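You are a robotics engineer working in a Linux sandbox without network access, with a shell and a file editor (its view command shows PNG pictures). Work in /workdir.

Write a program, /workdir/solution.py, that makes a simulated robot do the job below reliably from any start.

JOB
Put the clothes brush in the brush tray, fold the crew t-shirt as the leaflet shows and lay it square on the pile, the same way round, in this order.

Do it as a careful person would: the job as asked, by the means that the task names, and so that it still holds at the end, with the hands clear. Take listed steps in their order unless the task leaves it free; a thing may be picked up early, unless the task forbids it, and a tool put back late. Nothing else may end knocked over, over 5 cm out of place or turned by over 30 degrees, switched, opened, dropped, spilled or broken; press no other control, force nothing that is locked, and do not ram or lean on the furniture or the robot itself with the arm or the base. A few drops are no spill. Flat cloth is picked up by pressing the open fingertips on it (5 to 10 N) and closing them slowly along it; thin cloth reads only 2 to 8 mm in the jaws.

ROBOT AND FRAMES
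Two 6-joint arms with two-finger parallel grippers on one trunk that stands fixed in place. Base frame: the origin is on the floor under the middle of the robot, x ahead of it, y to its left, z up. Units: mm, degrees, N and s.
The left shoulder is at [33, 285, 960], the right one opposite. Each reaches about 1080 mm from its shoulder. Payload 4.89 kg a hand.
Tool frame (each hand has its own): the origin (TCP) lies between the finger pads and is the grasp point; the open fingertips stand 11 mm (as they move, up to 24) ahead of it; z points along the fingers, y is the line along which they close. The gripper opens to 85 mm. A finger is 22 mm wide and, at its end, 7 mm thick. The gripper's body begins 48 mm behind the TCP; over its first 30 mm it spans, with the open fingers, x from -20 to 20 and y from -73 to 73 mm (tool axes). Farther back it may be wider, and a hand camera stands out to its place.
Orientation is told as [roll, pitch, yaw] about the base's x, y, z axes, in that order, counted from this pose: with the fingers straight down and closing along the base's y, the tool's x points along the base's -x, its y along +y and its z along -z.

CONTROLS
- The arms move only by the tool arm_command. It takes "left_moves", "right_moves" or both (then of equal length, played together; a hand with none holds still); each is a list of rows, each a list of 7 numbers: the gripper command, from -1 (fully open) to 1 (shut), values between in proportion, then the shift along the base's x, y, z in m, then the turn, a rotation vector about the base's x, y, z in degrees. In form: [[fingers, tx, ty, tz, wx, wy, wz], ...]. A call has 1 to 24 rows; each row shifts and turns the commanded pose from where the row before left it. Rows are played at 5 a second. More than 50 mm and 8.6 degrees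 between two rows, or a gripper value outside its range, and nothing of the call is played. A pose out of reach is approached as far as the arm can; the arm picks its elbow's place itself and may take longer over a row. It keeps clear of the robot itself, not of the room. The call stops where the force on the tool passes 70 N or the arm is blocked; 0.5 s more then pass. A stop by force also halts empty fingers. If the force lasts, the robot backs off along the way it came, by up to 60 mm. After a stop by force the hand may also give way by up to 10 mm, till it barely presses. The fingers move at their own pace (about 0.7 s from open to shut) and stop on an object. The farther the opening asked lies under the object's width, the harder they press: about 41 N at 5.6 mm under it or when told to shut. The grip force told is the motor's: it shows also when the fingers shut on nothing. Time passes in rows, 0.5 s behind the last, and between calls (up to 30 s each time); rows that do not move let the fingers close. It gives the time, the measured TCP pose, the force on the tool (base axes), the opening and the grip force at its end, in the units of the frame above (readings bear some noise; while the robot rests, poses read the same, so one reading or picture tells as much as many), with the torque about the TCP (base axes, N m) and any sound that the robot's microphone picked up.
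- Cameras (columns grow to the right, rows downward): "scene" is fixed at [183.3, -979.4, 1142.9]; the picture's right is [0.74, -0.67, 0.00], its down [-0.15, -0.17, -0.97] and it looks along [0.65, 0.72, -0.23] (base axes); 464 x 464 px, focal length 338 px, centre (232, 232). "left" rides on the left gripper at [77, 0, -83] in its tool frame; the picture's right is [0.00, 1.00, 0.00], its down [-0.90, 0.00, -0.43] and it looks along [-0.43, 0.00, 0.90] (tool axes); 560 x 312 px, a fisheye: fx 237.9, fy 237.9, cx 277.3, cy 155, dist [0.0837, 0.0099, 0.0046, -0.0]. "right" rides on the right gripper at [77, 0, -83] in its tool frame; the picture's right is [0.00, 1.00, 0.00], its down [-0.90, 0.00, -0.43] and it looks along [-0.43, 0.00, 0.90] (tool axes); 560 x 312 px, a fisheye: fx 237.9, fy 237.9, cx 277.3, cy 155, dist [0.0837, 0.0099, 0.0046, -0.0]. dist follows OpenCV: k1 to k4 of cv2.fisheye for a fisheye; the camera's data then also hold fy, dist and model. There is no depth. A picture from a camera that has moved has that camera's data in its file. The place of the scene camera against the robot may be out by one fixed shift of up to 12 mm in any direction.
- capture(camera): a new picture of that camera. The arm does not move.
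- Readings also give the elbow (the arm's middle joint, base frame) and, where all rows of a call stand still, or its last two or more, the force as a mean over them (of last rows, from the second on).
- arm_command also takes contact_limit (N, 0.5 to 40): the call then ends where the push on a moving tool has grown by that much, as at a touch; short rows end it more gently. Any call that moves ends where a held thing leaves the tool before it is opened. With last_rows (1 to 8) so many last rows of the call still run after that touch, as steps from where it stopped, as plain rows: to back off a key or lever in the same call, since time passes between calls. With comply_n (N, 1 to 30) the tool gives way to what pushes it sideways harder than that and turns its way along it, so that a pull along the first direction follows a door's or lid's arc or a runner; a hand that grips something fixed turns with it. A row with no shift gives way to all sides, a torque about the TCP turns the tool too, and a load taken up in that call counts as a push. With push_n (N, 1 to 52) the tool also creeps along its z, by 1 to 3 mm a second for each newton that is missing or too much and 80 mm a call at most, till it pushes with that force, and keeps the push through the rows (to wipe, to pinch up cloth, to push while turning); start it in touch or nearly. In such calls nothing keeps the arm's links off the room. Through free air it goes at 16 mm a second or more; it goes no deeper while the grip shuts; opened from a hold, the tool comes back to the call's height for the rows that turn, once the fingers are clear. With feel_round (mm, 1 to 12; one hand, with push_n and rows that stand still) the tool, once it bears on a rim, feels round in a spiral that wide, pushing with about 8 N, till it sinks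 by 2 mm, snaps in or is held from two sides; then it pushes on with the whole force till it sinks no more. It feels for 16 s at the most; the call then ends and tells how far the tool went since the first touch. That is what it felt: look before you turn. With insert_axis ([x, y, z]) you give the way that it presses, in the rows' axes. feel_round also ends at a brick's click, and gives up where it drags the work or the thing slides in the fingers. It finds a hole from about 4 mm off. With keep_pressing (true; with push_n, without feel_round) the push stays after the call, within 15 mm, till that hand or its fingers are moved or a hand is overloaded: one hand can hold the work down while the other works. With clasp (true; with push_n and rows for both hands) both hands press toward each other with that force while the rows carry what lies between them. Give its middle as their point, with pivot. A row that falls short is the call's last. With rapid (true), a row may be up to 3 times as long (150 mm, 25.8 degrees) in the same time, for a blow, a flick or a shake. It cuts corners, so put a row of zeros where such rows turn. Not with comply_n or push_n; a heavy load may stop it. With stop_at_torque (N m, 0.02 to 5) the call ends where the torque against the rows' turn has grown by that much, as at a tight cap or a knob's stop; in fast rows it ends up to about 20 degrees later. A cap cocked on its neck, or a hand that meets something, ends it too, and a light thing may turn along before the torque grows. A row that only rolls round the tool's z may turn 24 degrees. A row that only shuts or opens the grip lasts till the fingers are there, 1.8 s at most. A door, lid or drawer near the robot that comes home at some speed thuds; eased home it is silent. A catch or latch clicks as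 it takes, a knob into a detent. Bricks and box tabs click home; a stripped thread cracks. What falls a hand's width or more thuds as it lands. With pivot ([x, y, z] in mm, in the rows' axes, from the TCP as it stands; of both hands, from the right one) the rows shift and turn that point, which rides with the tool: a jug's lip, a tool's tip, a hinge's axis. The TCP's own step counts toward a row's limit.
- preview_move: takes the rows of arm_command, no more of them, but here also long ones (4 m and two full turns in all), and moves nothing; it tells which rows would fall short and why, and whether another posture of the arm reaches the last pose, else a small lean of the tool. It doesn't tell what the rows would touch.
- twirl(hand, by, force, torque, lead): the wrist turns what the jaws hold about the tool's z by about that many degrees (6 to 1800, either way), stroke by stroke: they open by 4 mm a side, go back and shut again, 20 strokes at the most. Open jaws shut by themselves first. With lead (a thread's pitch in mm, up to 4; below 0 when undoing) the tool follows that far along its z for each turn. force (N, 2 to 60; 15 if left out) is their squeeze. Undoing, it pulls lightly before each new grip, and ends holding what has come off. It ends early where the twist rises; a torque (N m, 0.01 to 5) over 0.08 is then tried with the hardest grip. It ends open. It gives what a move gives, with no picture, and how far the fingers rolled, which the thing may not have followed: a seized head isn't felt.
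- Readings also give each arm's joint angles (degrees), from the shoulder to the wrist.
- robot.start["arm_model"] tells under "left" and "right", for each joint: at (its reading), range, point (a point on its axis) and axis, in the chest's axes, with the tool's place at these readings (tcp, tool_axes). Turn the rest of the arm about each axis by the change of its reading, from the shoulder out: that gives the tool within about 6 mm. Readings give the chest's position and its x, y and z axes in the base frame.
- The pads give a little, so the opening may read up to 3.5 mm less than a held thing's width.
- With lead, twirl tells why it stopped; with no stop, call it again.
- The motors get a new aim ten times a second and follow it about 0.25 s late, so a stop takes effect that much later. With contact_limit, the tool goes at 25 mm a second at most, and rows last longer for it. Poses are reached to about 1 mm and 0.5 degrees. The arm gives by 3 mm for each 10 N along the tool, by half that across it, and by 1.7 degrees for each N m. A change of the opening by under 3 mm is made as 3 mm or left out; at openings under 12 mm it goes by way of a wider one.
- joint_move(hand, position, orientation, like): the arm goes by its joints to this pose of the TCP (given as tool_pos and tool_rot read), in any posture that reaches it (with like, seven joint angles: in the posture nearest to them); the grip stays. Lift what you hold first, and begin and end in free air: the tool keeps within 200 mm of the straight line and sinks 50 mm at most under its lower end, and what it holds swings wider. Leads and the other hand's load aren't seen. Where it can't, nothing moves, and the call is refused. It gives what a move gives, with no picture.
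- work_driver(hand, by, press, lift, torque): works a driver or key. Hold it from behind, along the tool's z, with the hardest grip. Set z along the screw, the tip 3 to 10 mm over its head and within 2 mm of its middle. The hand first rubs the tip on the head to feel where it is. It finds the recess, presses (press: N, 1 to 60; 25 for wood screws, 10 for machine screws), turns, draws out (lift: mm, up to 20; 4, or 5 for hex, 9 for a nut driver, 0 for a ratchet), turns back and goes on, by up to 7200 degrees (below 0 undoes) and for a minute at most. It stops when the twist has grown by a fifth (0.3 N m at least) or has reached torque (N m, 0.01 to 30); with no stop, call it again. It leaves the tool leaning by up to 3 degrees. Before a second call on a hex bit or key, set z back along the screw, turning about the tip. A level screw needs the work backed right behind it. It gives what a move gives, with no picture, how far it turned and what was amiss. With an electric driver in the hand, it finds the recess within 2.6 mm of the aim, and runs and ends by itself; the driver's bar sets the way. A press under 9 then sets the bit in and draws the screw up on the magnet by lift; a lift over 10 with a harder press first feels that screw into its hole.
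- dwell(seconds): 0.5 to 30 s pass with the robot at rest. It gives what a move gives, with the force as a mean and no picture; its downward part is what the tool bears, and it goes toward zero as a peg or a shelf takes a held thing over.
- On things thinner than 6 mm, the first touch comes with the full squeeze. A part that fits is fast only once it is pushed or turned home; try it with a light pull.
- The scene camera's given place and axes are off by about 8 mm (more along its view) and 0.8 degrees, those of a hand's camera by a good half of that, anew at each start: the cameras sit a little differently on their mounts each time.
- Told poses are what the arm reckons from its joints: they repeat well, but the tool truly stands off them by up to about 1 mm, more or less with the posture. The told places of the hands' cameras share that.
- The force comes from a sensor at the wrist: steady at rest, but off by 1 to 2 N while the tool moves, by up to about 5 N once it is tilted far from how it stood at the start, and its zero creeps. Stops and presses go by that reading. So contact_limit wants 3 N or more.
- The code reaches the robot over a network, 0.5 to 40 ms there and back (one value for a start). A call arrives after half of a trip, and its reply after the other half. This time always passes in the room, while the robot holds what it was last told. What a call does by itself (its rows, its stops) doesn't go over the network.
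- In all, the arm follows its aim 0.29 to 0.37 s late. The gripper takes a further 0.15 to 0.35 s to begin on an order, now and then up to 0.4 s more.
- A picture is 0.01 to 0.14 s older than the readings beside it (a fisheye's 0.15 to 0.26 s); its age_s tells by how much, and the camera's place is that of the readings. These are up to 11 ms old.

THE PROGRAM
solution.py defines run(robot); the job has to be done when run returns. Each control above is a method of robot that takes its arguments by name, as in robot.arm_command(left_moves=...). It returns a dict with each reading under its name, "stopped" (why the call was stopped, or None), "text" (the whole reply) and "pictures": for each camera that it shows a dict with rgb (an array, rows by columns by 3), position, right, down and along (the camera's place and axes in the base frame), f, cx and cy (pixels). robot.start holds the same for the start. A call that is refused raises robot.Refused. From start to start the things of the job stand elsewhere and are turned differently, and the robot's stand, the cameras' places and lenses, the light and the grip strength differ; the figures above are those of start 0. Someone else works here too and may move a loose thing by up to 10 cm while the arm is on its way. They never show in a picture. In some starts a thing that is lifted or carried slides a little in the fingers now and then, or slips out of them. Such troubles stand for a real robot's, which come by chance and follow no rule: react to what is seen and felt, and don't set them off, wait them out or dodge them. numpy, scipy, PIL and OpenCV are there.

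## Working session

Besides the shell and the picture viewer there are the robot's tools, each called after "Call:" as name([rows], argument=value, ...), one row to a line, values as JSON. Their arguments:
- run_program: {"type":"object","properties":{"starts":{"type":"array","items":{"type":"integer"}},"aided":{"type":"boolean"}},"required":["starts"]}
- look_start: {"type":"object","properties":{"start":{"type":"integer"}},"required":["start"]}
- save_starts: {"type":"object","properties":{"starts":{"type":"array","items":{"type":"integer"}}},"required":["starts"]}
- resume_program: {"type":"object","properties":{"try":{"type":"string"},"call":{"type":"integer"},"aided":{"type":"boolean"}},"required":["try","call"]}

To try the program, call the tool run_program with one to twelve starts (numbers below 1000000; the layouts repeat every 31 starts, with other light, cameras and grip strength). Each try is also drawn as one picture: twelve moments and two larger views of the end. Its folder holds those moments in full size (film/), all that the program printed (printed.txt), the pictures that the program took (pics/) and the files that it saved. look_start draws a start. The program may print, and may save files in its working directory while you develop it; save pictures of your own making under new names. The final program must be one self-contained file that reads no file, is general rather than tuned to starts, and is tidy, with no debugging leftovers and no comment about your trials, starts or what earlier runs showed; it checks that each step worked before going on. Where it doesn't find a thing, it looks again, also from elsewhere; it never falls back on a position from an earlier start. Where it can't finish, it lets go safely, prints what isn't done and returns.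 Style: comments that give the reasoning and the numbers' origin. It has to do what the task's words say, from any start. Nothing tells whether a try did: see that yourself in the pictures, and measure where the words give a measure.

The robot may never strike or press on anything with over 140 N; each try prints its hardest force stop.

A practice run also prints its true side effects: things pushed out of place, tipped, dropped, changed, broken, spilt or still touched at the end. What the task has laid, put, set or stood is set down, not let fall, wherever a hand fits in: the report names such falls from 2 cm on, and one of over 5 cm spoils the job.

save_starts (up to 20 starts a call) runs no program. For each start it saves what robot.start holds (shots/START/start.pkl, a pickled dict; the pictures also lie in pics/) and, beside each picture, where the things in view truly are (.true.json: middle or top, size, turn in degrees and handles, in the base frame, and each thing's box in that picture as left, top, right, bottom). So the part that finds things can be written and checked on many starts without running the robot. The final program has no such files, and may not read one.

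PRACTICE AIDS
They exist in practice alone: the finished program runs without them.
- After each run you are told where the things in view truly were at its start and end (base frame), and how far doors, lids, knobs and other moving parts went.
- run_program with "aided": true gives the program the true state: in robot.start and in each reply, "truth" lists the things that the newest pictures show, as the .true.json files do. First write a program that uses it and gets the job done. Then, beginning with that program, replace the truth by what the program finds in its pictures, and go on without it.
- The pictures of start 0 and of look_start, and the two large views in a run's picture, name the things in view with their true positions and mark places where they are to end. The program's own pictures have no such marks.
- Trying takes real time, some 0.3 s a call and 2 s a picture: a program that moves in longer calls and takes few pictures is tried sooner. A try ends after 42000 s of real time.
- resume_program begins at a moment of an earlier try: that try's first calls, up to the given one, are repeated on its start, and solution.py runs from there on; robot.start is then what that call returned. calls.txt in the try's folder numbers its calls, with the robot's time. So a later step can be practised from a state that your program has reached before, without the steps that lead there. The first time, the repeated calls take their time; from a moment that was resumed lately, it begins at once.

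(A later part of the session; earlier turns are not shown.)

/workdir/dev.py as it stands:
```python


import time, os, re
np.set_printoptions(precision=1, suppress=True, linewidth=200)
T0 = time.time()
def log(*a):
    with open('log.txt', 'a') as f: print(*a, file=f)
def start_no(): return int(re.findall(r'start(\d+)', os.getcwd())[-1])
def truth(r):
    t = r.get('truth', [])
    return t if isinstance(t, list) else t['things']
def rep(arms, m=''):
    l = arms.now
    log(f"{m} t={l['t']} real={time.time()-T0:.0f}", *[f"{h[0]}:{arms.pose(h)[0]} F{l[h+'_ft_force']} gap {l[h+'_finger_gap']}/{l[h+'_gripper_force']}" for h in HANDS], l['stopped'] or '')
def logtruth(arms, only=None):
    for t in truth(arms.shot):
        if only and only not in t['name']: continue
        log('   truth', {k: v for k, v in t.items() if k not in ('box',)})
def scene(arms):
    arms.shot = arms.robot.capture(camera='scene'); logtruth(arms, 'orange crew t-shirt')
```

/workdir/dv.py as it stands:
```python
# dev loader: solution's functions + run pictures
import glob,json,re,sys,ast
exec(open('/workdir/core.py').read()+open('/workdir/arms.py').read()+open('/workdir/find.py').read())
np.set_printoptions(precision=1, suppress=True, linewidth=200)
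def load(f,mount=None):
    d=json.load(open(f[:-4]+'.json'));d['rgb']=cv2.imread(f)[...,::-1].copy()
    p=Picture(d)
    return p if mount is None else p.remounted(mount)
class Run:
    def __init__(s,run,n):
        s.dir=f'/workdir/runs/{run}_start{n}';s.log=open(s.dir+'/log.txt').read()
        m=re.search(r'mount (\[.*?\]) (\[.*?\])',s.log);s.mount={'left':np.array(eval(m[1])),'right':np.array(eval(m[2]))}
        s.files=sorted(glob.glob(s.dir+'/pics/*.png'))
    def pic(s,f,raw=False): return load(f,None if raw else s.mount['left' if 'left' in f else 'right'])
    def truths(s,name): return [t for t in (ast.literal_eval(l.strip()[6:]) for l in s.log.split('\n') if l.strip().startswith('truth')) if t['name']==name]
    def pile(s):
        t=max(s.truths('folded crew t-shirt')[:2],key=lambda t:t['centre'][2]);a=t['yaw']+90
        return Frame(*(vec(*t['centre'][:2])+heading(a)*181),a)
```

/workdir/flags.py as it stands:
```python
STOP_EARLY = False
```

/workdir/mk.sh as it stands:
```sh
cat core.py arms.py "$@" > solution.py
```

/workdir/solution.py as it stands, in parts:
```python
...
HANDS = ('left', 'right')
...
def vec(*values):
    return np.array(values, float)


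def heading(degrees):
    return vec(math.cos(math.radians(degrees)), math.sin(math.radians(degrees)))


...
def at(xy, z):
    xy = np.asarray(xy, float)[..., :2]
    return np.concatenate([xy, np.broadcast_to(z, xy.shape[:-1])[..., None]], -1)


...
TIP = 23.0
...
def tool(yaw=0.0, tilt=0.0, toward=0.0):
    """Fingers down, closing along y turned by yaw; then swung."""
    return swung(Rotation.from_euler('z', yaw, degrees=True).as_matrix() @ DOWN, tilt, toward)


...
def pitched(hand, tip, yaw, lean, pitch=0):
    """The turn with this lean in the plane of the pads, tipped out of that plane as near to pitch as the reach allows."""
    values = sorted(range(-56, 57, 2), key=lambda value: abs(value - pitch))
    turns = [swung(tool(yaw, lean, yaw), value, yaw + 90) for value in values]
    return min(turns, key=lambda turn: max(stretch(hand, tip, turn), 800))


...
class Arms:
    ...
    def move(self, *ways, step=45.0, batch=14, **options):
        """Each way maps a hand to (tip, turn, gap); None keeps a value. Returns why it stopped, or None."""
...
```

```bash
cd /workdir && python stages.py 022 /tmp/a.png 0,3 847 908 994 1073 1158 1205 2>&1 | tail -3; ls runs | grep 022; cat runs/022_start994/log.txt | cut -c1-230 | sed -n 20,140p
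```

```text
022_start1030
022_start1073
022_start1100
022_start1129
022_start1158
022_start1205
022_start847
022_start868
022_start908
022_start953
022_start962
022_start994
   truth {'name': 'clothes brush', 'centre': [675.0, 445.0, 760.0], 'size': [42.0, 130.0, 33.0], 'yaw': 179.0, 'tilt': 0, 'foot_top_z': [744.0, 777.0]}
   truth {'name': 'brush tray', 'centre': [677.0, 456.0, 751.0], 'size': [95.0, 180.0, 22.0], 'yaw': -1.0, 'tilt': 0, 'foot_top_z': [740.0, 762.0]}
tray grip t=90.2 real=508 l:[677.6 545.3 749.4] F[-1.0, -0.1, 1.1] gap 2.9/35.2 r:[ 560.6 -619.9 1080.1] F[-0.1, 0.1, 0.3] gap 85.3/0.2 
tray [711.2 786.6] 180.9710219502449 [188.7  95. ] brush (array([723.4, 782.2, 775. ]), -2.6025543212890625)
   truth {'name': 'clothes brush', 'centre': [724.0, 784.0, 760.0], 'size': [42.0, 130.0, 33.0], 'yaw': -93.0, 'tilt': 0, 'foot_top_z': [744.0, 777.0]}
   truth {'name': 'brush tray', 'centre': [712.0, 789.0, 751.0], 'size': [95.0, 180.0, 22.0], 'yaw': 90.0, 'tilt': 0, 'foot_top_z': [740.0, 762.0]}
  fit_pile [1028.2 -344.4   -6.9  140.   138.7 -139.7 -138.4  369.1  363. ] 0.95
  fit_pile [1030.2 -345.6   -6.8  140.6  138.5 -139.9 -138.6  365.6  361.1] 0.95
pile [ 850.5 -324.2] -6.777959071537472
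   truth {'name': 'folded crew t-shirt', 'centre': [853.0, -323.0, 769.0], 'size': [286.0, 372.0, 20.0], 'yaw': -96.0, 'tilt': 0, 'foot_top_z': [760.0, 779.0]}
   truth {'name': 'folded crew t-shirt', 'centre': [858.0, -325.0, 749.0], 'size': [286.0, 372.0, 20.0], 'yaw': -99.0, 'tilt': 0, 'foot_top_z': [736.0, 762.0]}
necks [(array([1049.1,  258.3]), np.float64(1.4))]
cuff [-311.4  237.8]
  rim left [1.6 4.5 4.5]
  press t=114.3 real=748 l:[814.  553.1 740.8] F[0.2, -0.3, 2.1] gap 40.3/0.3 r:[940.6 113.6 770. ] F[-1.7, -1.4, 0.7] gap 40.0/0.0 
  press t=115.2 real=878 l:[814.1 553.2 740.4] F[-0.4, -0.5, 6.6] gap 40.3/0.4 r:[940.5 113.4 770.1] F[-1.5, -1.2, 0.2] gap 40.0/0.1 
  shut t=117.2 real=1182 l:[814.6 553.7 742.7] F[0.4, -2.1, 7.3] gap 3.2/12.1 r:[940.4 113.4 771.2] F[-1.9, -1.5, 0.6] gap 2.9/39.8 
  pinched t=118.3 real=1338 l:[814.2 552.9 753.1] F[0.4, -1.4, 0.5] gap 3.2/11.7 r:[940.6 113.9 785.2] F[-1.5, -0.3, 0.2] gap 2.9/39.5 
   truth {'name': 'orange crew t-shirt', 'centre': [845.0, 216.0, 749.0], 'corners': [[871.0, -117.0, 742.0], [1048.0, 340.0, 742.0], [832.0, 569.0, 752.0], [650.0, 90.0, 742.0]], 'top_z': 812.0, 'own_corners': [[927.0, 112.0, 792
up t=124.0 real=2022 l:[ 598.6  371.5 1312.9] F[0.2, -0.9, -0.4] gap 3.2/11.2 r:[ 599.1  -75.  1179.7] F[0.5, 0.1, -0.5] gap 2.5/39.8 
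hang span 505.0 tension 1.2 t=126.0 real=2210 l:[ 448.2  411.5 1313. ] F[-0.1, -1.7, 0.1] gap 3.2/10.4 r:[ 449.4  -94.4 1180.6] F[-0.3, 0.7, -0.4] gap 2.9/39.6 
hang span 515.0 tension 1.5 t=127.8 real=2344 l:[ 448.2  420.8 1313. ] F[0.2, -2.1, -0.2] gap 3.2/11.7 r:[ 449.4  -94.3 1180.5] F[-0.4, 0.8, -0.2] gap 2.9/39.4 
hang span 525.0 tension 1.6 t=128.7 real=2414 l:[ 448.   430.7 1313. ] F[-0.4, -2.4, 0.0] gap 3.2/11.6 r:[ 449.4  -94.2 1180.5] F[-0.1, 0.9, -0.3] gap 2.9/39.7 
hang span 535.0 tension 2.3 t=129.6 real=2482 l:[ 448.1  440.9 1313.2] F[0.5, -3.0, -0.1] gap 3.2/11.5 r:[ 449.4  -94.2 1180.5] F[-0.2, 1.6, -0.2] gap 2.9/40.0 
   truth {'name': 'orange crew t-shirt', 'centre': [458.0, 230.0, 968.0], 'corners': [[452.0, -105.0, 1131.0], [472.0, -106.0, 1174.0], [485.0, 483.0, 993.0], [428.0, 486.0, 874.0]], 'top_z': 1329.0, 'own_corners': [[442.0, -90.0,
edge t=134.2 real=2847 l:[771.9 440.2 780.8] F[-2.3, -2.2, 0.4] gap 3.2/10.7 r:[639.6 -94.8 782.1] F[-1.1, 1.2, -0.5] gap 2.9/39.6 
far t=136.9 real=3114 l:[1097.9  440.3  760.5] F[-0.4, -2.2, 0.7] gap 3.2/11.3 r:[964.6 -94.5 760.6] F[-1.4, 0.2, 0.2] gap 2.5/40.0 
   truth {'name': 'orange crew t-shirt', 'centre': [784.0, 238.0, 729.0], 'corners': [[986.0, -105.0, 755.0], [1100.0, 457.0, 760.0], [593.0, 506.0, 740.0], [575.0, -109.0, 704.0]], 'top_z': 781.0, 'own_corners': [[954.0, -90.0, 7
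  before letting go t=140.3 real=3450 l:[729.2 441.  763.9] F[0.9, -2.7, 0.6] gap 3.2/11.0 r:[835.2 -94.1 762.3] F[-2.5, -0.8, 0.7] gap 2.5/39.7 
   truth {'name': 'orange crew t-shirt', 'centre': [736.0, 234.0, 731.0], 'corners': [[577.0, -109.0, 700.0], [899.0, -120.0, 742.0], [900.0, 505.0, 746.0], [593.0, 507.0, 739.0]], 'top_z': 784.0, 'own_corners': [[823.0, -88.0, 77
  guess [ 776.   593.3   90.   140.   140.  -239.   686.     8.     0. ]
  FIT   [ 751.3  550.9   89.5  136.1  169.4 -239.   669.5    8.     0. ] seen 0.56 good 0.52
  measured t=146.5 real=3619 l:[ 689.1  534.6 1194.1] F[0.0, -1.6, 0.8] gap 85.3/0.2 r:[ 690.9   -6.  1194.1] F[-0.3, -0.1, 0.3] gap 85.3/0.0 
   truth {'name': 'orange crew t-shirt', 'centre': [736.0, 234.0, 730.0], 'corners': [[577.0, -109.0, 699.0], [907.0, -120.0, 753.0], [899.0, 505.0, 746.0], [593.0, 509.0, 739.0]], 'top_z': 777.0, 'own_corners': [[816.0, -112.0, 7
== push_far
  goal [1021.9  580.4] 76.0
  press t=152.6 real=3678 l:[854.  456.2 749.9] F[1.0, -2.4, 3.6] gap 30.2/0.3 r:[886.6 -69.1 750.6] F[-1.3, -1.6, 4.4] gap 30.2/0.6 
  press t=153.5 real=3709 l:[853.8 456.3 749.4] F[0.6, -1.8, 6.4] gap 30.2/0.1 r:[886.7 -69.  750.4] F[-1.7, -1.9, 5.9] gap 30.2/0.3 
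  slid t=156.4 real=3840 l:[1099.3  464.1  749.1] F[-0.9, -1.4, 5.3] gap 30.2/0.4 r:[1007.8  -53.5  750.2] F[-3.4, -0.8, 5.6] gap 30.2/0.1 
  guess [1021.9  580.4   76.   136.1  169.4 -239.   669.5    8.     0. ]
  FIT   [1006.4  578.9   77.9  130.5  158.6 -223.8  677.5   10.9    2.5] seen 0.89 good 0.68
  measured t=161.0 real=3892 l:[ 689.9  522.4 1193.3] F[0.6, -1.3, 1.5] gap 85.0/0.1 r:[ 690.9   -1.  1194.3] F[0.4, -0.4, 0.5] gap 85.3/0.0 
   truth {'name': 'orange crew t-shirt', 'centre': [904.0, 273.0, 745.0], 'corners': [[1020.0, -106.0, 752.0], [1149.0, 502.0, 748.0], [621.0, 509.0, 746.0], [646.0, -47.0, 742.0]], 'top_z': 772.0, 'own_corners': [[930.0, -89.0, 7
== fold_near_side
  rim [608.3 505. ] deep 38
  rim [649.7 -19.2] deep 30
  near -148.8996155809715 -120.82036743159182
  rim right [0.7 1.1 1.6]
  press t=167.6 real=3929 l:[626.1 502.1 740.4] F[-0.6, -0.5, 3.4] gap 40.3/0.1 r:[659.7 -20.6 740.8] F[-0.9, -0.3, 4.1] gap 40.3/0.6 
  press t=168.5 real=3980 l:[626.2 502.1 740.2] F[-1.3, -0.8, 7.4] gap 40.7/1.0 r:[659.7 -20.5 740.7] F[-1.2, -0.8, 4.4] gap 40.3/0.5 
  press t=169.4 real=4045 l:[626.2 502.1 740.2] F[-0.8, -0.9, 7.7] gap 40.7/1.0 r:[660.  -20.7 740.5] F[-1.0, -1.2, 6.0] gap 40.3/0.3 
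  shut t=171.1 real=4160 l:[626.9 502.7 742.7] F[2.5, -1.0, 10.6] gap 2.5/39.9 r:[661.2 -20.2 743.1] F[1.8, -1.0, 7.2] gap 2.5/39.7 
  pinched t=172.2 real=4232 l:[625.3 501.9 752.2] F[0.5, -0.6, -0.2] gap 2.5/39.7 r:[659.4 -20.3 753.2] F[-0.8, -0.3, 0.1] gap 2.5/39.6 
   truth {'name': 'orange crew t-shirt', 'centre': [891.0, 274.0, 745.0], 'corners': [[998.0, -112.0, 755.0], [1134.0, 506.0, 746.0], [632.0, 522.0, 744.0], [654.0, -48.0, 757.0]], 'top_z': 773.0, 'own_corners': [[909.0, -90.0, 75
  before letting go t=175.8 real=4418 l:[1013.8  435.5  763.1] F[-0.6, -2.2, 1.4] gap 2.5/40.0 r:[810.8 -46.7 762.8] F[0.5, 0.8, 0.4] gap 2.5/40.0 
   truth {'name': 'orange crew t-shirt', 'centre': [935.0, 266.0, 747.0], 'corners': [[998.0, -112.0, 755.0], [1134.0, 506.0, 746.0], [850.0, 580.0, 744.0], [734.0, -68.0, 747.0]], 'top_z': 783.0, 'own_corners': [[909.0, -90.0, 75
  guess [1006.4  578.9   77.9  130.5  158.6 -148.9 -120.8  677.5  677.5]
  FIT   [ 993.3  576.3   77.3  132.5  159.5 -145.2 -116.   671.7  684.2] seen 0.94 good 0.91
  measured t=182.1 real=4512 l:[ 690.4  520.6 1193. ] F[0.4, -1.5, 0.7] gap 85.3/0.1 r:[ 690.6   -7.6 1193.5] F[-0.3, -0.2, -0.4] gap 85.3/0.1 
   truth {'name': 'orange crew t-shirt', 'centre': [936.0, 266.0, 746.0], 'corners': [[998.0, -112.0, 755.0], [1134.0, 506.0, 746.0], [850.0, 580.0, 744.0], [732.0, -67.0, 746.0]], 'top_z': 772.0, 'own_corners': [[909.0, -90.0, 75
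== draw_near
  press t=187.2 real=4558 l:[855.1 520.9 744.4] F[-0.1, -0.5, 6.6] gap 30.2/0.0 r:[762.1 -26.7 744.9] F[-1.5, -0.4, 5.2] gap 30.2/0.3 
  slid t=190.1 real=4735 l:[634.9 473.9 744.3] F[2.0, -1.0, 6.6] gap 30.2/0.1 r:[640.  -80.9 745. ] F[1.4, 1.3, 6.1] gap 30.2/0.4 
  guess [ 759.2  553.    87.6  132.5  159.5 -145.2 -116.   671.7  684.2]
  FIT   [ 764.1  555.9   87.6  138.6  159.5 -143.9 -115.9  673.5  686.8] seen 1.0 good 0.93
  measured t=193.9 real=4776 l:[ 690.8  493.5 1192.6] F[0.1, -1.3, 0.2] gap 85.3/0.0 r:[ 689.7  -47.  1193.5] F[-0.2, 0.1, 0.2] gap 85.3/0.0 
   truth {'name': 'orange crew t-shirt', 'centre': [764.0, 238.0, 746.0], 'corners': [[618.0, -125.0, 743.0], [890.0, -126.0, 755.0], [912.0, 515.0, 747.0], [617.0, 525.0, 741.0]], 'top_z': 771.0, 'own_corners': [[799.0, -118.0, 7
== fold_hem
  lean 20 26
  rim left [3.3 3.3 3. ]
  rim right [-0.9 -1.2 -1.1]
  press t=202.2 real=4814 l:[ 874.8 -116.9  746.6] F[1.0, -1.6, 4.5] gap 30.2/0.5 r:[ 641.2 -116.3  747.3] F[-0.9, -1.5, 1.8] gap 29.9/0.2 
  press t=203.1 real=4835 l:[ 874.9 -116.9  746.5] F[1.1, -1.6, 5.5] gap 31.0/0.7 r:[ 641.1 -116.3  747.3] F[-2.2, -1.0, 7.1] gap 29.9/0.1 
  shut t=204.8 real=4888 l:[ 875.2 -116.4  749.6] F[-0.1, 0.3, 7.0] gap 3.6/39.7 r:[ 641.3 -115.4  749. ] F[-1.4, -0.3, 8.5] gap 3.6/40.0 
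  pinched t=205.8 real=4925 l:[ 875.  -116.6  759.3] F[0.4, -1.0, 0.4] gap 3.2/40.1 r:[ 641.1 -116.5  759.6] F[-0.6, -0.7, 0.5] gap 3.6/39.9 
   truth {'name': 'orange crew t-shirt', 'centre': [764.0, 229.0, 747.0], 'corners': [[617.0, -116.0, 751.0], [887.0, -128.0, 759.0], [912.0, 507.0, 749.0], [619.0, 519.0, 742.0]], 'top_z': 776.0, 'own_corners': [[804.0, -129.0, 7
  held {'left': array([136.8, 652.9]), 'right': array([-95.4, 661.8])} free 293.30688893926845 slide 72.25411567718243
apex t=210.6 real=5102 l:[ 871.3  114.7 1026.9] F[-0.1, -1.6, -0.1] gap 3.2/39.7 r:[ 638.9  124.  1026.8] F[-0.7, -1.3, 0.6] gap 3.2/40.1 
  collar [761.1 483.7] 87.603756017359 [767.8 500.7  87.7] 0.83
   truth {'name': 'orange crew t-shirt', 'centre': [766.0, 235.0, 799.0], 'corners': [[627.0, 111.0, 760.0], [901.0, 114.0, 764.0], [913.0, 459.0, 748.0], [620.0, 468.0, 742.0]], 'top_z': 1042.0, 'own_corners': [[795.0, 123.0, 103
  before letting go t=216.5 real=5285 l:[877.9 420.9 771. ] F[-0.3, -0.9, -0.8] gap 3.2/39.0 r:[646.6 439.6 771.5] F[-0.5, -1.5, 0.6] gap 3.2/40.0 
   truth {'name': 'orange crew t-shirt', 'centre': [763.0, 312.0, 752.0], 'corners': [[892.0, 152.0, 757.0], [916.0, 462.0, 745.0], [622.0, 479.0, 741.0], [619.0, 165.0, 767.0]], 'top_z': 788.0, 'own_corners': [[806.0, 442.0, 765.
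  guess [ 767.8  500.7   87.7  138.6  149.1 -143.9 -129.9  360.   360. ]
  FIT   [ 766.2  507.4   86.8  144.4  149.6 -145.8 -129.8  353.9  360.4] seen 1.0 good 0.97
  measured t=223.7 real=5379 l:[ 690.9  440.  1194.2] F[0.3, -2.1, 0.5] gap 85.3/0.1 r:[ 691.9  -99.1 1193.7] F[-1.2, -0.4, -0.3] gap 85.3/0.1 
   truth {'name': 'orange crew t-shirt', 'centre': [763.0, 312.0, 752.0], 'corners': [[892.0, 151.0, 754.0], [916.0, 463.0, 745.0], [622.0, 479.0, 741.0], [619.0, 164.0, 766.0]], 'top_z': 786.0, 'own_corners': [[810.0, 448.0, 751.
== bring_pile
goal [795.  -69.2]
  fit_pile [1030.9 -345.3   -6.8  140.7  138.6 -140.  -138.6  365.9  361.2] 0.95
pile [ 851.2 -323.8] -6.813499788146179
   truth {'name': 'folded crew t-shirt', 'centre': [853.0, -323.0, 769.0], 'size': [286.0, 372.0, 20.0], 'yaw': -96.0, 'tilt': 0, 'foot_top_z': [760.0, 779.0]}
   truth {'name': 'folded crew t-shirt', 'centre': [858.0, -325.0, 749.0], 'size': [286.0, 372.0, 20.0], 'yaw': -99.0, 'tilt': 0, 'foot_top_z': [736.0, 762.0]}
  stroke side 90 slant 0.28 aside 52 way [-56.2 252.7] spin 11.8
  pushed t=234.5 real=5423 l:[ 561.3  558.9 1079.2] F[0.7, -1.1, 1.2] gap 85.3/0.0 r:[ 843.2 -211.9  732.1] F[0.2, -1.4, 0.2] gap 85.3/0.5 
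  fit_pile [ 964.6  -47.3    7.3  140.7  137.9 -139.9 -138.4  363.9  365.1] 0.8
pile [785.  -70.2] 7.271890984750954
   truth {'name': 'folded crew t-shirt', 'centre': [788.0, -69.0, 769.0], 'size': [286.0, 372.0, 20.0], 'yaw': -83.0, 'tilt': 0, 'foot_top_z': [760.0, 779.0]}
   truth {'name': 'folded crew t-shirt', 'centre': [791.0, -58.0, 749.0], 'size': [286.0, 372.0, 20.0], 'yaw': -85.0, 'tilt': 0, 'foot_top_z': [736.0, 762.0]}
== turn_over
  lean 0 29
  rim left [0.  0.2 0.5]
  rim right [-3.6 -3.9 -4.2]
  press t=245.9 real=5528 l:[832.8 158.9 744.8] F[0.4, -1.7, 3.8] gap 40.3/0.3 r:[682.9 164.6 749.1] F[-1.1, -2.0, 5.9] gap 40.0/0.6 
  press t=246.8 real=5566 l:[832.6 158.9 743.5] F[0.6, -1.6, 5.7] gap 40.3/0.9 r:[682.9 164.7 749.1] F[-1.4, -2.6, 7.2] gap 40.0/1.1 
  press t=247.6 real=5604 l:[832.7 158.7 743.1] F[-0.3, -1.4, 6.7] gap 40.3/1.4 r:[682.9 164.7 749. ] F[-1.4, -2.5, 6.9] gap 40.0/0.8 
  shut t=249.3 real=5685 l:[833.  159.3 749. ] F[-1.8, 0.7, 13.1] gap 6.8/39.6 r:[682.4 166.4 753.2] F[-0.9, 1.6, 11.1] gap 6.5/39.8 
  pinched t=251.3 real=5768 l:[832.9 158.1 756.2] F[0.4, -0.5, 0.7] gap 6.1/39.3 r:[682.5 165.  761.2] F[-1.2, 0.0, 0.7] gap 6.1/39.8 
   truth {'name': 'orange crew t-shirt', 'centre': [763.0, 305.0, 751.0], 'corners': [[889.0, 148.0, 766.0], [916.0, 458.0, 746.0], [622.0, 477.0, 742.0], [622.0, 161.0, 764.0]], 'top_z': 785.0, 'own_corners': [[810.0, 445.0, 748.
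  held {'left': array([ 75.4, 326.7]), 'right': array([-74.7, 324.1])}
over the pile t=258.5 real=6118 l:[ 963.9   38.8 1151.6] F[0.9, -1.8, 0.5] gap 6.1/39.6 r:[ 984.9 -108.4 1147.2] F[-1.8, 0.0, -0.3] gap 5.0/39.7 
   truth {'name': 'orange crew t-shirt', 'centre': [986.0, -34.0, 996.0], 'corners': [[978.0, -164.0, 1132.0], [1034.0, -168.0, 826.0], [1001.0, 107.0, 860.0], [928.0, 85.0, 889.0]], 'top_z': 1165.0, 'own_corners': [[973.0, 16.0, 
  before letting go t=263.9 real=6449 l:[594.  -14.8 795. ] F[2.3, -1.9, 1.9] gap 6.1/39.8 r:[ 617.6 -162.9  793.1] F[-0.7, -0.2, 0.9] gap 5.0/40.4 
   truth {'name': 'orange crew t-shirt', 'centre': [755.0, -68.0, 793.0], 'corners': [[614.0, -219.0, 805.0], [951.0, -186.0, 788.0], [902.0, 103.0, 773.0], [569.0, 26.0, 797.0]], 'top_z': 816.0, 'own_corners': [[873.0, 6.0, 785.0
  fit_stack [ 960.4  -37.2    9.2  151.9  137.7 -153.  -143.1  364.9  365. ] 0.75
print [785.9 -63.7] 8.771890984750954 match 0.84
   truth {'name': 'clothes brush', 'centre': [724.0, 784.0, 760.0], 'size': [42.0, 130.0, 33.0], 'yaw': -93.0, 'tilt': 0, 'foot_top_z': [744.0, 777.0]}
   truth {'name': 'crew tray', 'top': [712.0, 789.0, 744.0], 'size': [89.0, 174.0], 'yaw': 90.0}
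   truth {'name': 'orange crew t-shirt', 'centre': [756.0, -68.0, 793.0], 'corners': [[617.0, -220.0, 808.0], [952.0, -186.0, 788.0], [902.0, 103.0, 773.0], [569.0, 29.0, 793.0]], 'top_z': 817.0, 'own_corners': [[874.0, 6.0, 785.0
   truth {'name': 'folded crew t-shirt', 'centre': [788.0, -69.0, 769.0], 'size': [286.0, 372.0, 20.0], 'yaw': -83.0, 'tilt': 0, 'foot_top_z': [760.0, 779.0]}
   truth {'name': 'folded crew t-shirt', 'centre': [791.0, -58.0, 749.0], 'size': [286.0, 372.0, 20.0], 'yaw': -85.0, 'tilt': 0, 'foot_top_z': [736.0, 762.0]}
  print at [-6.1 -1.7] 1.5
```

View /workdir/start0/pics/000_scene.png

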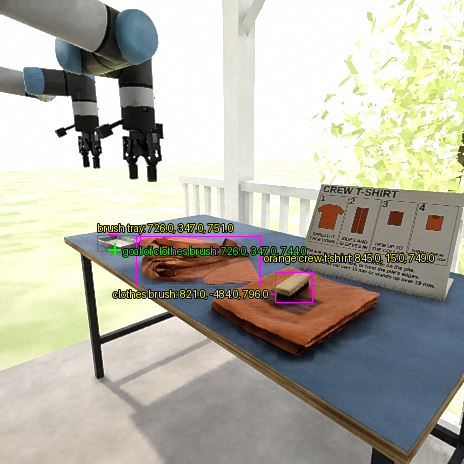

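View /tmp/a.png

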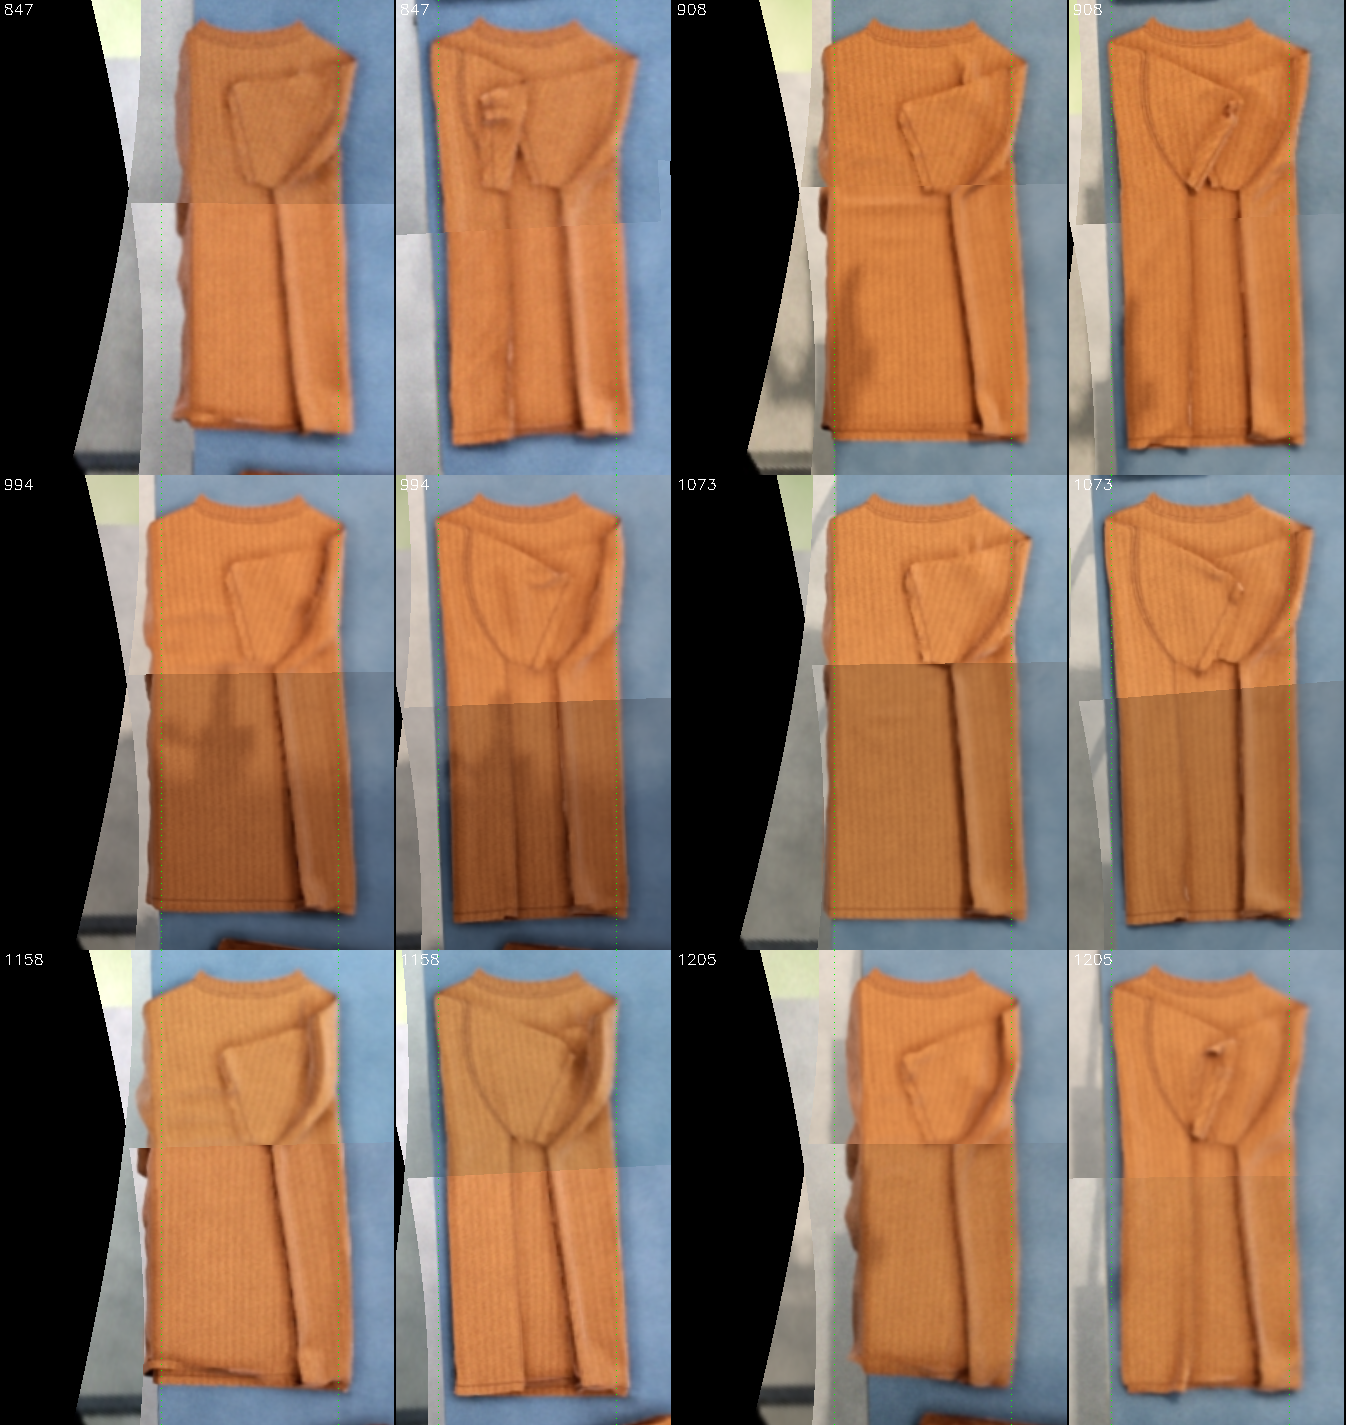

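```bash
cd /workdir && grep -h "own_corners" runs/022_start994/log.txt | sed -n 3,5p; ls runs/022_start994 runs/022_start994/film; cat mock.py; cat lay2.py; tail -30 runs/022_start994/log.txt | cut -c1-260
```

```text
   truth {'name': 'orange crew t-shirt', 'centre': [784.0, 238.0, 729.0], 'corners': [[986.0, -105.0, 755.0], [1100.0, 457.0, 760.0], [593.0, 506.0, 740.0], [575.0, -109.0, 704.0]], 'top_z': 781.0, 'own_corners': [[954.0, -90.0, 771.0], [577.0, -110.0, 691.0], [578.0, 377.0, 555.0], [1095.0, 461.0, 755.0]], 'lies_open': 0.82, 'neck': [752.0, 534.0, 742.0]}
   truth {'name': 'orange crew t-shirt', 'centre': [736.0, 234.0, 731.0], 'corners': [[577.0, -109.0, 700.0], [899.0, -120.0, 742.0], [900.0, 505.0, 746.0], [593.0, 507.0, 739.0]], 'top_z': 784.0, 'own_corners': [[823.0, -88.0, 770.0], [580.0, -111.0, 686.0], [580.0, 380.0, 553.0], [729.0, 460.0, 756.0]], 'lies_open': 0.59, 'neck': [754.0, 533.0, 742.0]}
   truth {'name': 'orange crew t-shirt', 'centre': [736.0, 234.0, 730.0], 'corners': [[577.0, -109.0, 699.0], [907.0, -120.0, 753.0], [899.0, 505.0, 746.0], [593.0, 509.0, 739.0]], 'top_z': 777.0, 'own_corners': [[816.0, -112.0, 750.0], [580.0, -111.0, 686.0], [581.0, 383.0, 551.0], [728.0, 444.0, 750.0]], 'lies_open': 0.59, 'neck': [754.0, 533.0, 742.0]}
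runs/022_start994:
calls.txt
film
film.png
log.txt
pics
printed.txt
solution.py

runs/022_start994/film:
00_0s.png
01_23s.png
02_62s.png
03_85s.png
04_110s.png
05_130s.png
06_161s.png
07_182s.png
08_206s.png
09_236s.png
10_290s.png
11_314s.png
import sys,os,pickle,json,runpy,numpy as np
from oldlib import *
class Refused(Exception):pass
class M:
    Refused=Refused
    def __init__(s,n):
        s.start=pickle.load(open(f'/workdir/shots/{n%31}/start.pkl','rb'));T={}
        for c in('scene','left','right'):
            for t in json.load(open(f'/workdir/shots/{n%31}/pics/000_{c}.true.json'))['things']:T[t['name']]=t
        T.setdefault('folded crew t-shirt',dict(name='folded crew t-shirt',centre=[T['clothes brush']['centre'][0]+15,T['clothes brush']['centre'][1]-5,770],yaw=-90));s.start['truth']=list(T.values());s.l=dict(s.start);s.l['text']=''
    def capture(s,camera): return dict(truth=s.start['truth'],pictures={camera:s.start['pictures'][camera]})
    def dwell(s,seconds): s.l['t']+=seconds;return dict(s.l)
    def arm_command(s,**k):
        n=0
        for h in HANDS:
            rows=k.get(h+'_moves')
            if rows is None: continue
            assert 1<=len(rows)<=24 and n in(0,len(rows));n=len(rows)
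            p=np.array(s.l[h+'_tool_pos'],float);R=rpy(*s.l[h+'_tool_rot']);m=3 if k.get('rapid') else 1
            for r in rows:
                r=np.array(r,float);assert r.shape==(7,) and abs(r[0])<=1 and np.linalg.norm(r[1:4])<=.05*m and np.linalg.norm(r[4:])<=8.6*m,r
                p=p+r[1:4]*1000;R=Rot.from_rotvec(r[4:],degrees=True).as_matrix()@R
                Y=(2*np.degrees(np.arctan2(*Rot.from_matrix(R@np.diag([-1.,1,-1])).as_quat()[2:]))-np.degrees(np.arctan2(*(p-BASE[h])[1::-1]))+180)%360-180
                if abs(Y)>158: print('!!ROLL',h,p.round(),round(Y))
                if stretch(h,p,R)>812: print('!!REACH',h,p.round(),round(stretch(h,p,R)))
            s.l[h+'_tool_pos']=p.round(1).tolist();s.l[h+'_tool_rot']=to_rpy(R).round(1).tolist();s.l[h+'_finger_gap']=max(2.3,round((1-r[0])*42.5,1))
        s.l['t']=round(s.l['t']+n*.2+.5,1);return dict(s.l)
for n in map(int,sys.argv[1:]):
    d=f'/tmp/mock/x_start{n}';os.makedirs(d,exist_ok=True);os.chdir(d);print('== start',n)
    runpy.run_path('/workdir/solution.py')['run'](M(n))
# lay2.py RUN out first|last starts... : top view of the laid shirt with the pile's true outline
from fin import *
def pile_of(R,final):
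    L=R.log;sec=L[L.index('== bring_pile'):L.index('== turn_over')]
    T=[ast.literal_eval(l.strip()[6:]) for l in sec.split('\n') if l.strip().startswith('truth') and 'folded' in l][-2:]
    t=max(T,key=lambda t:t['centre'][2]);a=t['yaw']+90
    return Frame(*(vec(*t['centre'][:2])+heading(a)*181),a)
if __name__=='__main__':
    run,out,what=sys.argv[1:4];ims=[]
    for s in sys.argv[4:]:
        R=Run(run,s);fs=[f for f in R.files if f.endswith('right.png') and abs(meta(f)['position'][2]-1230)<6]
        sec=R.log[R.log.index('== return_pile'):] if '== return_pile' in R.log else '';n=sec.count('fit_stack')
        if what=='first': fr=pile_of(R,0);f=fs[-1-n]
        else:
            m=re.findall(r'pile \[(.*?)\] (\S+) home',sec)[-1];fr=Frame.about(vec(*map(float,m[0].split())),(0,181),float(m[1]));f=fs[-1]
        im,px=ortho([R.pic(f)],fr,792);cv2.rectangle(im,px(-143,-5),px(143,367),(0,255,0),1);ims.append(im)
    mont(ims,5,out,sys.argv[4:])
   truth {'name': 'orange crew t-shirt', 'centre': [755.0, -68.0, 793.0], 'corners': [[614.0, -219.0, 805.0], [951.0, -186.0, 788.0], [902.0, 103.0, 773.0], [569.0, 26.0, 797.0]], 'top_z': 816.0, 'own_corners': [[873.0, 6.0, 785.0], [897.0, -123.0, 784.0], [83
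  fit_stack [ 960.4  -37.2    9.2  151.9  137.7 -153.  -143.1  364.9  365. ] 0.75
print [785.9 -63.7] 8.771890984750954 match 0.84
   truth {'name': 'clothes brush', 'centre': [724.0, 784.0, 760.0], 'size': [42.0, 130.0, 33.0], 'yaw': -93.0, 'tilt': 0, 'foot_top_z': [744.0, 777.0]}
   truth {'name': 'crew tray', 'top': [712.0, 789.0, 744.0], 'size': [89.0, 174.0], 'yaw': 90.0}
   truth {'name': 'orange crew t-shirt', 'centre': [756.0, -68.0, 793.0], 'corners': [[617.0, -220.0, 808.0], [952.0, -186.0, 788.0], [902.0, 103.0, 773.0], [569.0, 29.0, 793.0]], 'top_z': 817.0, 'own_corners': [[874.0, 6.0, 785.0], [897.0, -123.0, 783.0], [83
   truth {'name': 'folded crew t-shirt', 'centre': [788.0, -69.0, 769.0], 'size': [286.0, 372.0, 20.0], 'yaw': -83.0, 'tilt': 0, 'foot_top_z': [760.0, 779.0]}
   truth {'name': 'folded crew t-shirt', 'centre': [791.0, -58.0, 749.0], 'size': [286.0, 372.0, 20.0], 'yaw': -85.0, 'tilt': 0, 'foot_top_z': [736.0, 762.0]}
  print at [-6.1 -1.7] 1.5
  measured t=275.0 real=6566 l:[ 560.9  559.8 1079.4] F[0.0, -1.0, 1.0] gap 85.3/0.1 r:[ 739.2  -83.2 1112. ] F[-0.1, -0.1, -0.3] gap 85.3/0.0 
   truth {'name': 'orange crew t-shirt', 'centre': [756.0, -68.0, 793.0], 'corners': [[617.0, -220.0, 808.0], [952.0, -186.0, 788.0], [902.0, 103.0, 773.0], [569.0, 29.0, 793.0]], 'top_z': 817.0, 'own_corners': [[874.0, 6.0, 785.0], [897.0, -123.0, 783.0], [83
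inspected 282.8
== return_pile
  stroke side -90 slant 0.3 aside 27 way [  66.2 -251.3] spin -14.1
  pushed t=289.7 real=6750 l:[ 560.6  560.2 1079.7] F[0.2, -0.9, 0.7] gap 85.3/0.0 r:[ 842.9 -173.3  731.2] F[0.2, 2.1, -0.3] gap 85.3/0.1 
  fit_stack [1033.8 -335.8   -4.   152.7  136.2 -152.9 -142.5  376.5  378.9] 0.99
print [ 857.3 -321.8] -4.313499788146179 match 0.85
   truth {'name': 'orange crew t-shirt', 'centre': [825.0, -319.0, 792.0], 'corners': [[989.0, -479.0, 788.0], [1006.0, -186.0, 772.0], [666.0, -181.0, 793.0], [655.0, -435.0, 808.0]], 'top_z': 817.0, 'own_corners': [[956.0, -274.0, 784.0], [950.0, -405.0, 783
   truth {'name': 'folded crew t-shirt', 'centre': [856.0, -327.0, 769.0], 'size': [286.0, 372.0, 20.0], 'yaw': -96.0, 'tilt': 0, 'foot_top_z': [760.0, 779.0]}
   truth {'name': 'folded crew t-shirt', 'centre': [861.0, -332.0, 749.0], 'size': [286.0, 372.0, 20.0], 'yaw': -98.0, 'tilt': 0, 'foot_top_z': [736.0, 762.0]}
pile [ 855.  -327.9] -5.813499788146179 home [ 851.2 -323.8] -6.813499788146179
returned t=294.4 real=6786 l:[ 560.7  559.9 1079.8] F[0.0, -1.1, 0.8] gap 85.3/0.0 r:[ 806.  -310.4 1111.9] F[-0.1, 0.2, -0.1] gap 85.3/0.0 
   truth {'name': 'orange crew t-shirt', 'centre': [825.0, -319.0, 792.0], 'corners': [[989.0, -479.0, 788.0], [1006.0, -186.0, 772.0], [666.0, -181.0, 793.0], [655.0, -435.0, 808.0]], 'top_z': 817.0, 'own_corners': [[956.0, -274.0, 784.0], [950.0, -405.0, 783
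tray [711. 788.] 180.0 [184.  95.] brush (array([724.6, 782. , 775. ]), -2.6025543212890625)
   truth {'name': 'clothes brush', 'centre': [724.0, 784.0, 760.0], 'size': [42.0, 130.0, 33.0], 'yaw': -93.0, 'tilt': 0, 'foot_top_z': [744.0, 777.0]}
   truth {'name': 'brush tray', 'centre': [712.0, 789.0, 751.0], 'size': [95.0, 180.0, 22.0], 'yaw': 90.0, 'tilt': 0, 'foot_top_z': [740.0, 762.0]}
tray grip t=303.4 real=6814 l:[621.7 786.7 749.5] F[-0.2, -1.3, 1.1] gap 2.9/35.3 r:[ 806.  -310.4 1111.6] F[-0.2, -0.5, 0.5] gap 85.3/0.0 
tray [677. 454.] 90.0 [186. 100.] brush (array([676.1, 441.6, 775. ]), 88.09085083007812)
   truth {'name': 'clothes brush', 'centre': [677.0, 444.0, 760.0], 'size': [42.0, 130.0, 33.0], 'yaw': 178.0, 'tilt': 0, 'foot_top_z': [744.0, 777.0]}
   truth {'name': 'brush tray', 'centre': [678.0, 456.0, 751.0], 'size': [95.0, 180.0, 22.0], 'yaw': -1.0, 'tilt': 0, 'foot_top_z': [740.0, 762.0]}
```

```bash
cd /workdir && cp solution.py solution_022.py && cat > exp_prev.py <<'EOF'

def run(robot):
    import itertools
    arms = Arms(robot)
    k = start_no()
    x0 = (700, 760, 800)[k % 3]
    toe = (0, 4, 8, 4)[k // 3]
    vee = 22 if k < 9 else 14
    def poses(x, y, yaw, z, d, pitch=0):
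        out = {}
        for hand, s, lean in (('left', 1, -toe), ('right', -1, vee + toe)):
            tip = at(vec(x, y) + s * d / 2 * heading(yaw), z)
            out[hand] = tip, pitched(hand, tip, yaw, lean, pitch), 0
        return out
    arms.move({'left': (vec(x0 + 120, 300, 1050), tool(20), 0), 'right': (vec(x0 - 120, -50, 1050), tool(20, 26, 20), 0)})
    aim = dict(arms.aim)
    first = True
    for z, yaw, y in itertools.product((930, 1130), (-3, 15, 30, 45), (110, 160, 200, 240)):
        arms.aim = dict(aim)
        ds = [330, *range(260, 90, -10)]
        rows = {h: [] for h in HANDS}
        for d in ds:
            for h, (tip, turn, _) in poses(x0, y, yaw, z, d).items():
                ot, otn = arms.aim[h]
                shift = tip - ot - TIP * (turn[:, 2] - otn[:, 2])
                rows[h].append([1, *(shift / 1000).tolist(), *Rotation.from_matrix(turn @ otn.T).as_rotvec(degrees=True).tolist()])
                arms.aim[h] = tip, turn
        r = robot.preview_move(left_moves=rows['left'], right_moves=rows['right'])
        if first: log({a: b for a, b in r.items() if a != 'pictures'}); first = False
        log(x0, toe, vee, z, yaw, y, '|', r['text'].replace('\n', ' ')[:420], round(time.time() - T0))
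EOF
sh mk.sh find.py dev.py flags.py exp_prev.py
```

```text
(no output)
```

Call:
run_program(starts=[4])

```text
start 4: the program ran to its end; ended at 9 s after 33 calls; force stops 0; side effects: none; picture: runs/023_start4/film.png
truly, at the start (base frame, mm): clothes brush middle [848.0, -448.0, 796.0], turned -90.0 degrees; crew tray top [707.0, 310.0, 744.0], turned 8.0 degrees; orange crew t-shirt middle [845.0, 65.0, 749.0], its own corners (two of the hem, then the upper outer ends) [[927.0, -36.0, 775.0], [772.0, 131.0, 765.0], [892.0, -250.0, 741.0], [832.0, 417.0, 741.0]], the middle of its top edge [1032.0, 108.0, 742.0], 50% lying open; brush tray middle [707.0, 310.0, 751.0], turned 8.0 degrees
truly, at the end (base frame, mm): clothes brush middle [848.0, -448.0, 796.0], turned -90.0 degrees; crew tray top [707.0, 310.0, 744.0], turned 8.0 degrees; orange crew t-shirt middle [845.0, 65.0, 749.0], its own corners (two of the hem, then the upper outer ends) [[927.0, -36.0, 775.0], [772.0, 131.0, 765.0], [892.0, -250.0, 741.0], [832.0, 417.0, 741.0]], the middle of its top edge [1032.0, 108.0, 742.0], 50% lying open; brush tray middle [707.0, 310.0, 751.0], turned 8.0 degrees
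```

```bash
cd /workdir && cut -c1-520 runs/023_start4/log.txt | head -20
```

```text
{'stopped': None, 'text': 'every row is in reach', 'every row is in reach': ''}
760 4 22 930 -3 110 | every row is in reach 16
760 4 22 930 -3 160 | left hand would fall short: row 2, 3 (row 2: the arm would meet the other arm; short by 27.0 mm and 29.0 degrees; another posture of the arm reaches the last pose) 18
760 4 22 930 -3 200 | left hand would fall short: row 2 (row 2: the arm would meet the other arm; short by 36.0 mm and 42.0 degrees; another posture of the arm reaches the last pose) right hand would fall short: row 1, 2 (row 1: the arm would meet the other arm; short by 18.0 mm and 1.0 degrees; another posture of the arm reaches the last pose) 19
760 4 22 930 -3 240 | left hand would fall short: row 2 (row 2: the arm would meet the other arm; short by 39.0 mm and 46.0 degrees; another posture of the arm reaches the last pose) right hand would fall short: row 1, 2 (row 1: the arm would meet the other arm; short by 50.0 mm and 3.0 degrees; another posture of the arm reaches the last pose) 21
760 4 22 930 15 110 | every row is in reach 22
760 4 22 930 15 160 | every row is in reach 23
760 4 22 930 15 200 | every row is in reach 24
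760 4 22 930 15 240 | every row is in reach 25
760 4 22 930 30 110 | every row is in reach 26
760 4 22 930 30 160 | every row is in reach 28
760 4 22 930 30 200 | every row is in reach 29
760 4 22 930 30 240 | every row is in reach 30
760 4 22 930 45 110 | every row is in reach 31
760 4 22 930 45 160 | every row is in reach 32
760 4 22 930 45 200 | every row is in reach 33
760 4 22 930 45 240 | every row is in reach 34
760 4 22 1130 -3 110 | left hand would fall short: row 1, 2, 3, 4 (row 1: joint 3 at its end (1 is at the shoulder); short by 123.0 mm and 38.0 degrees; another posture of the arm reaches the last pose) 36
760 4 22 1130 -3 160 | left hand would fall short: row 1, 2, 3, 4 (row 1: joint 3 at its end (1 is at the shoulder); short by 88.0 mm and 35.0 degrees; another posture of the arm reaches the last pose) 37
760 4 22 1130 -3 200 | left hand would fall short: row 1, 2, 3, 4, 5 (row 1: joint 3 at its end (1 is at the shoulder); short by 70.0 mm and 35.0 degrees; another posture of the arm reaches the last pose) 38
```

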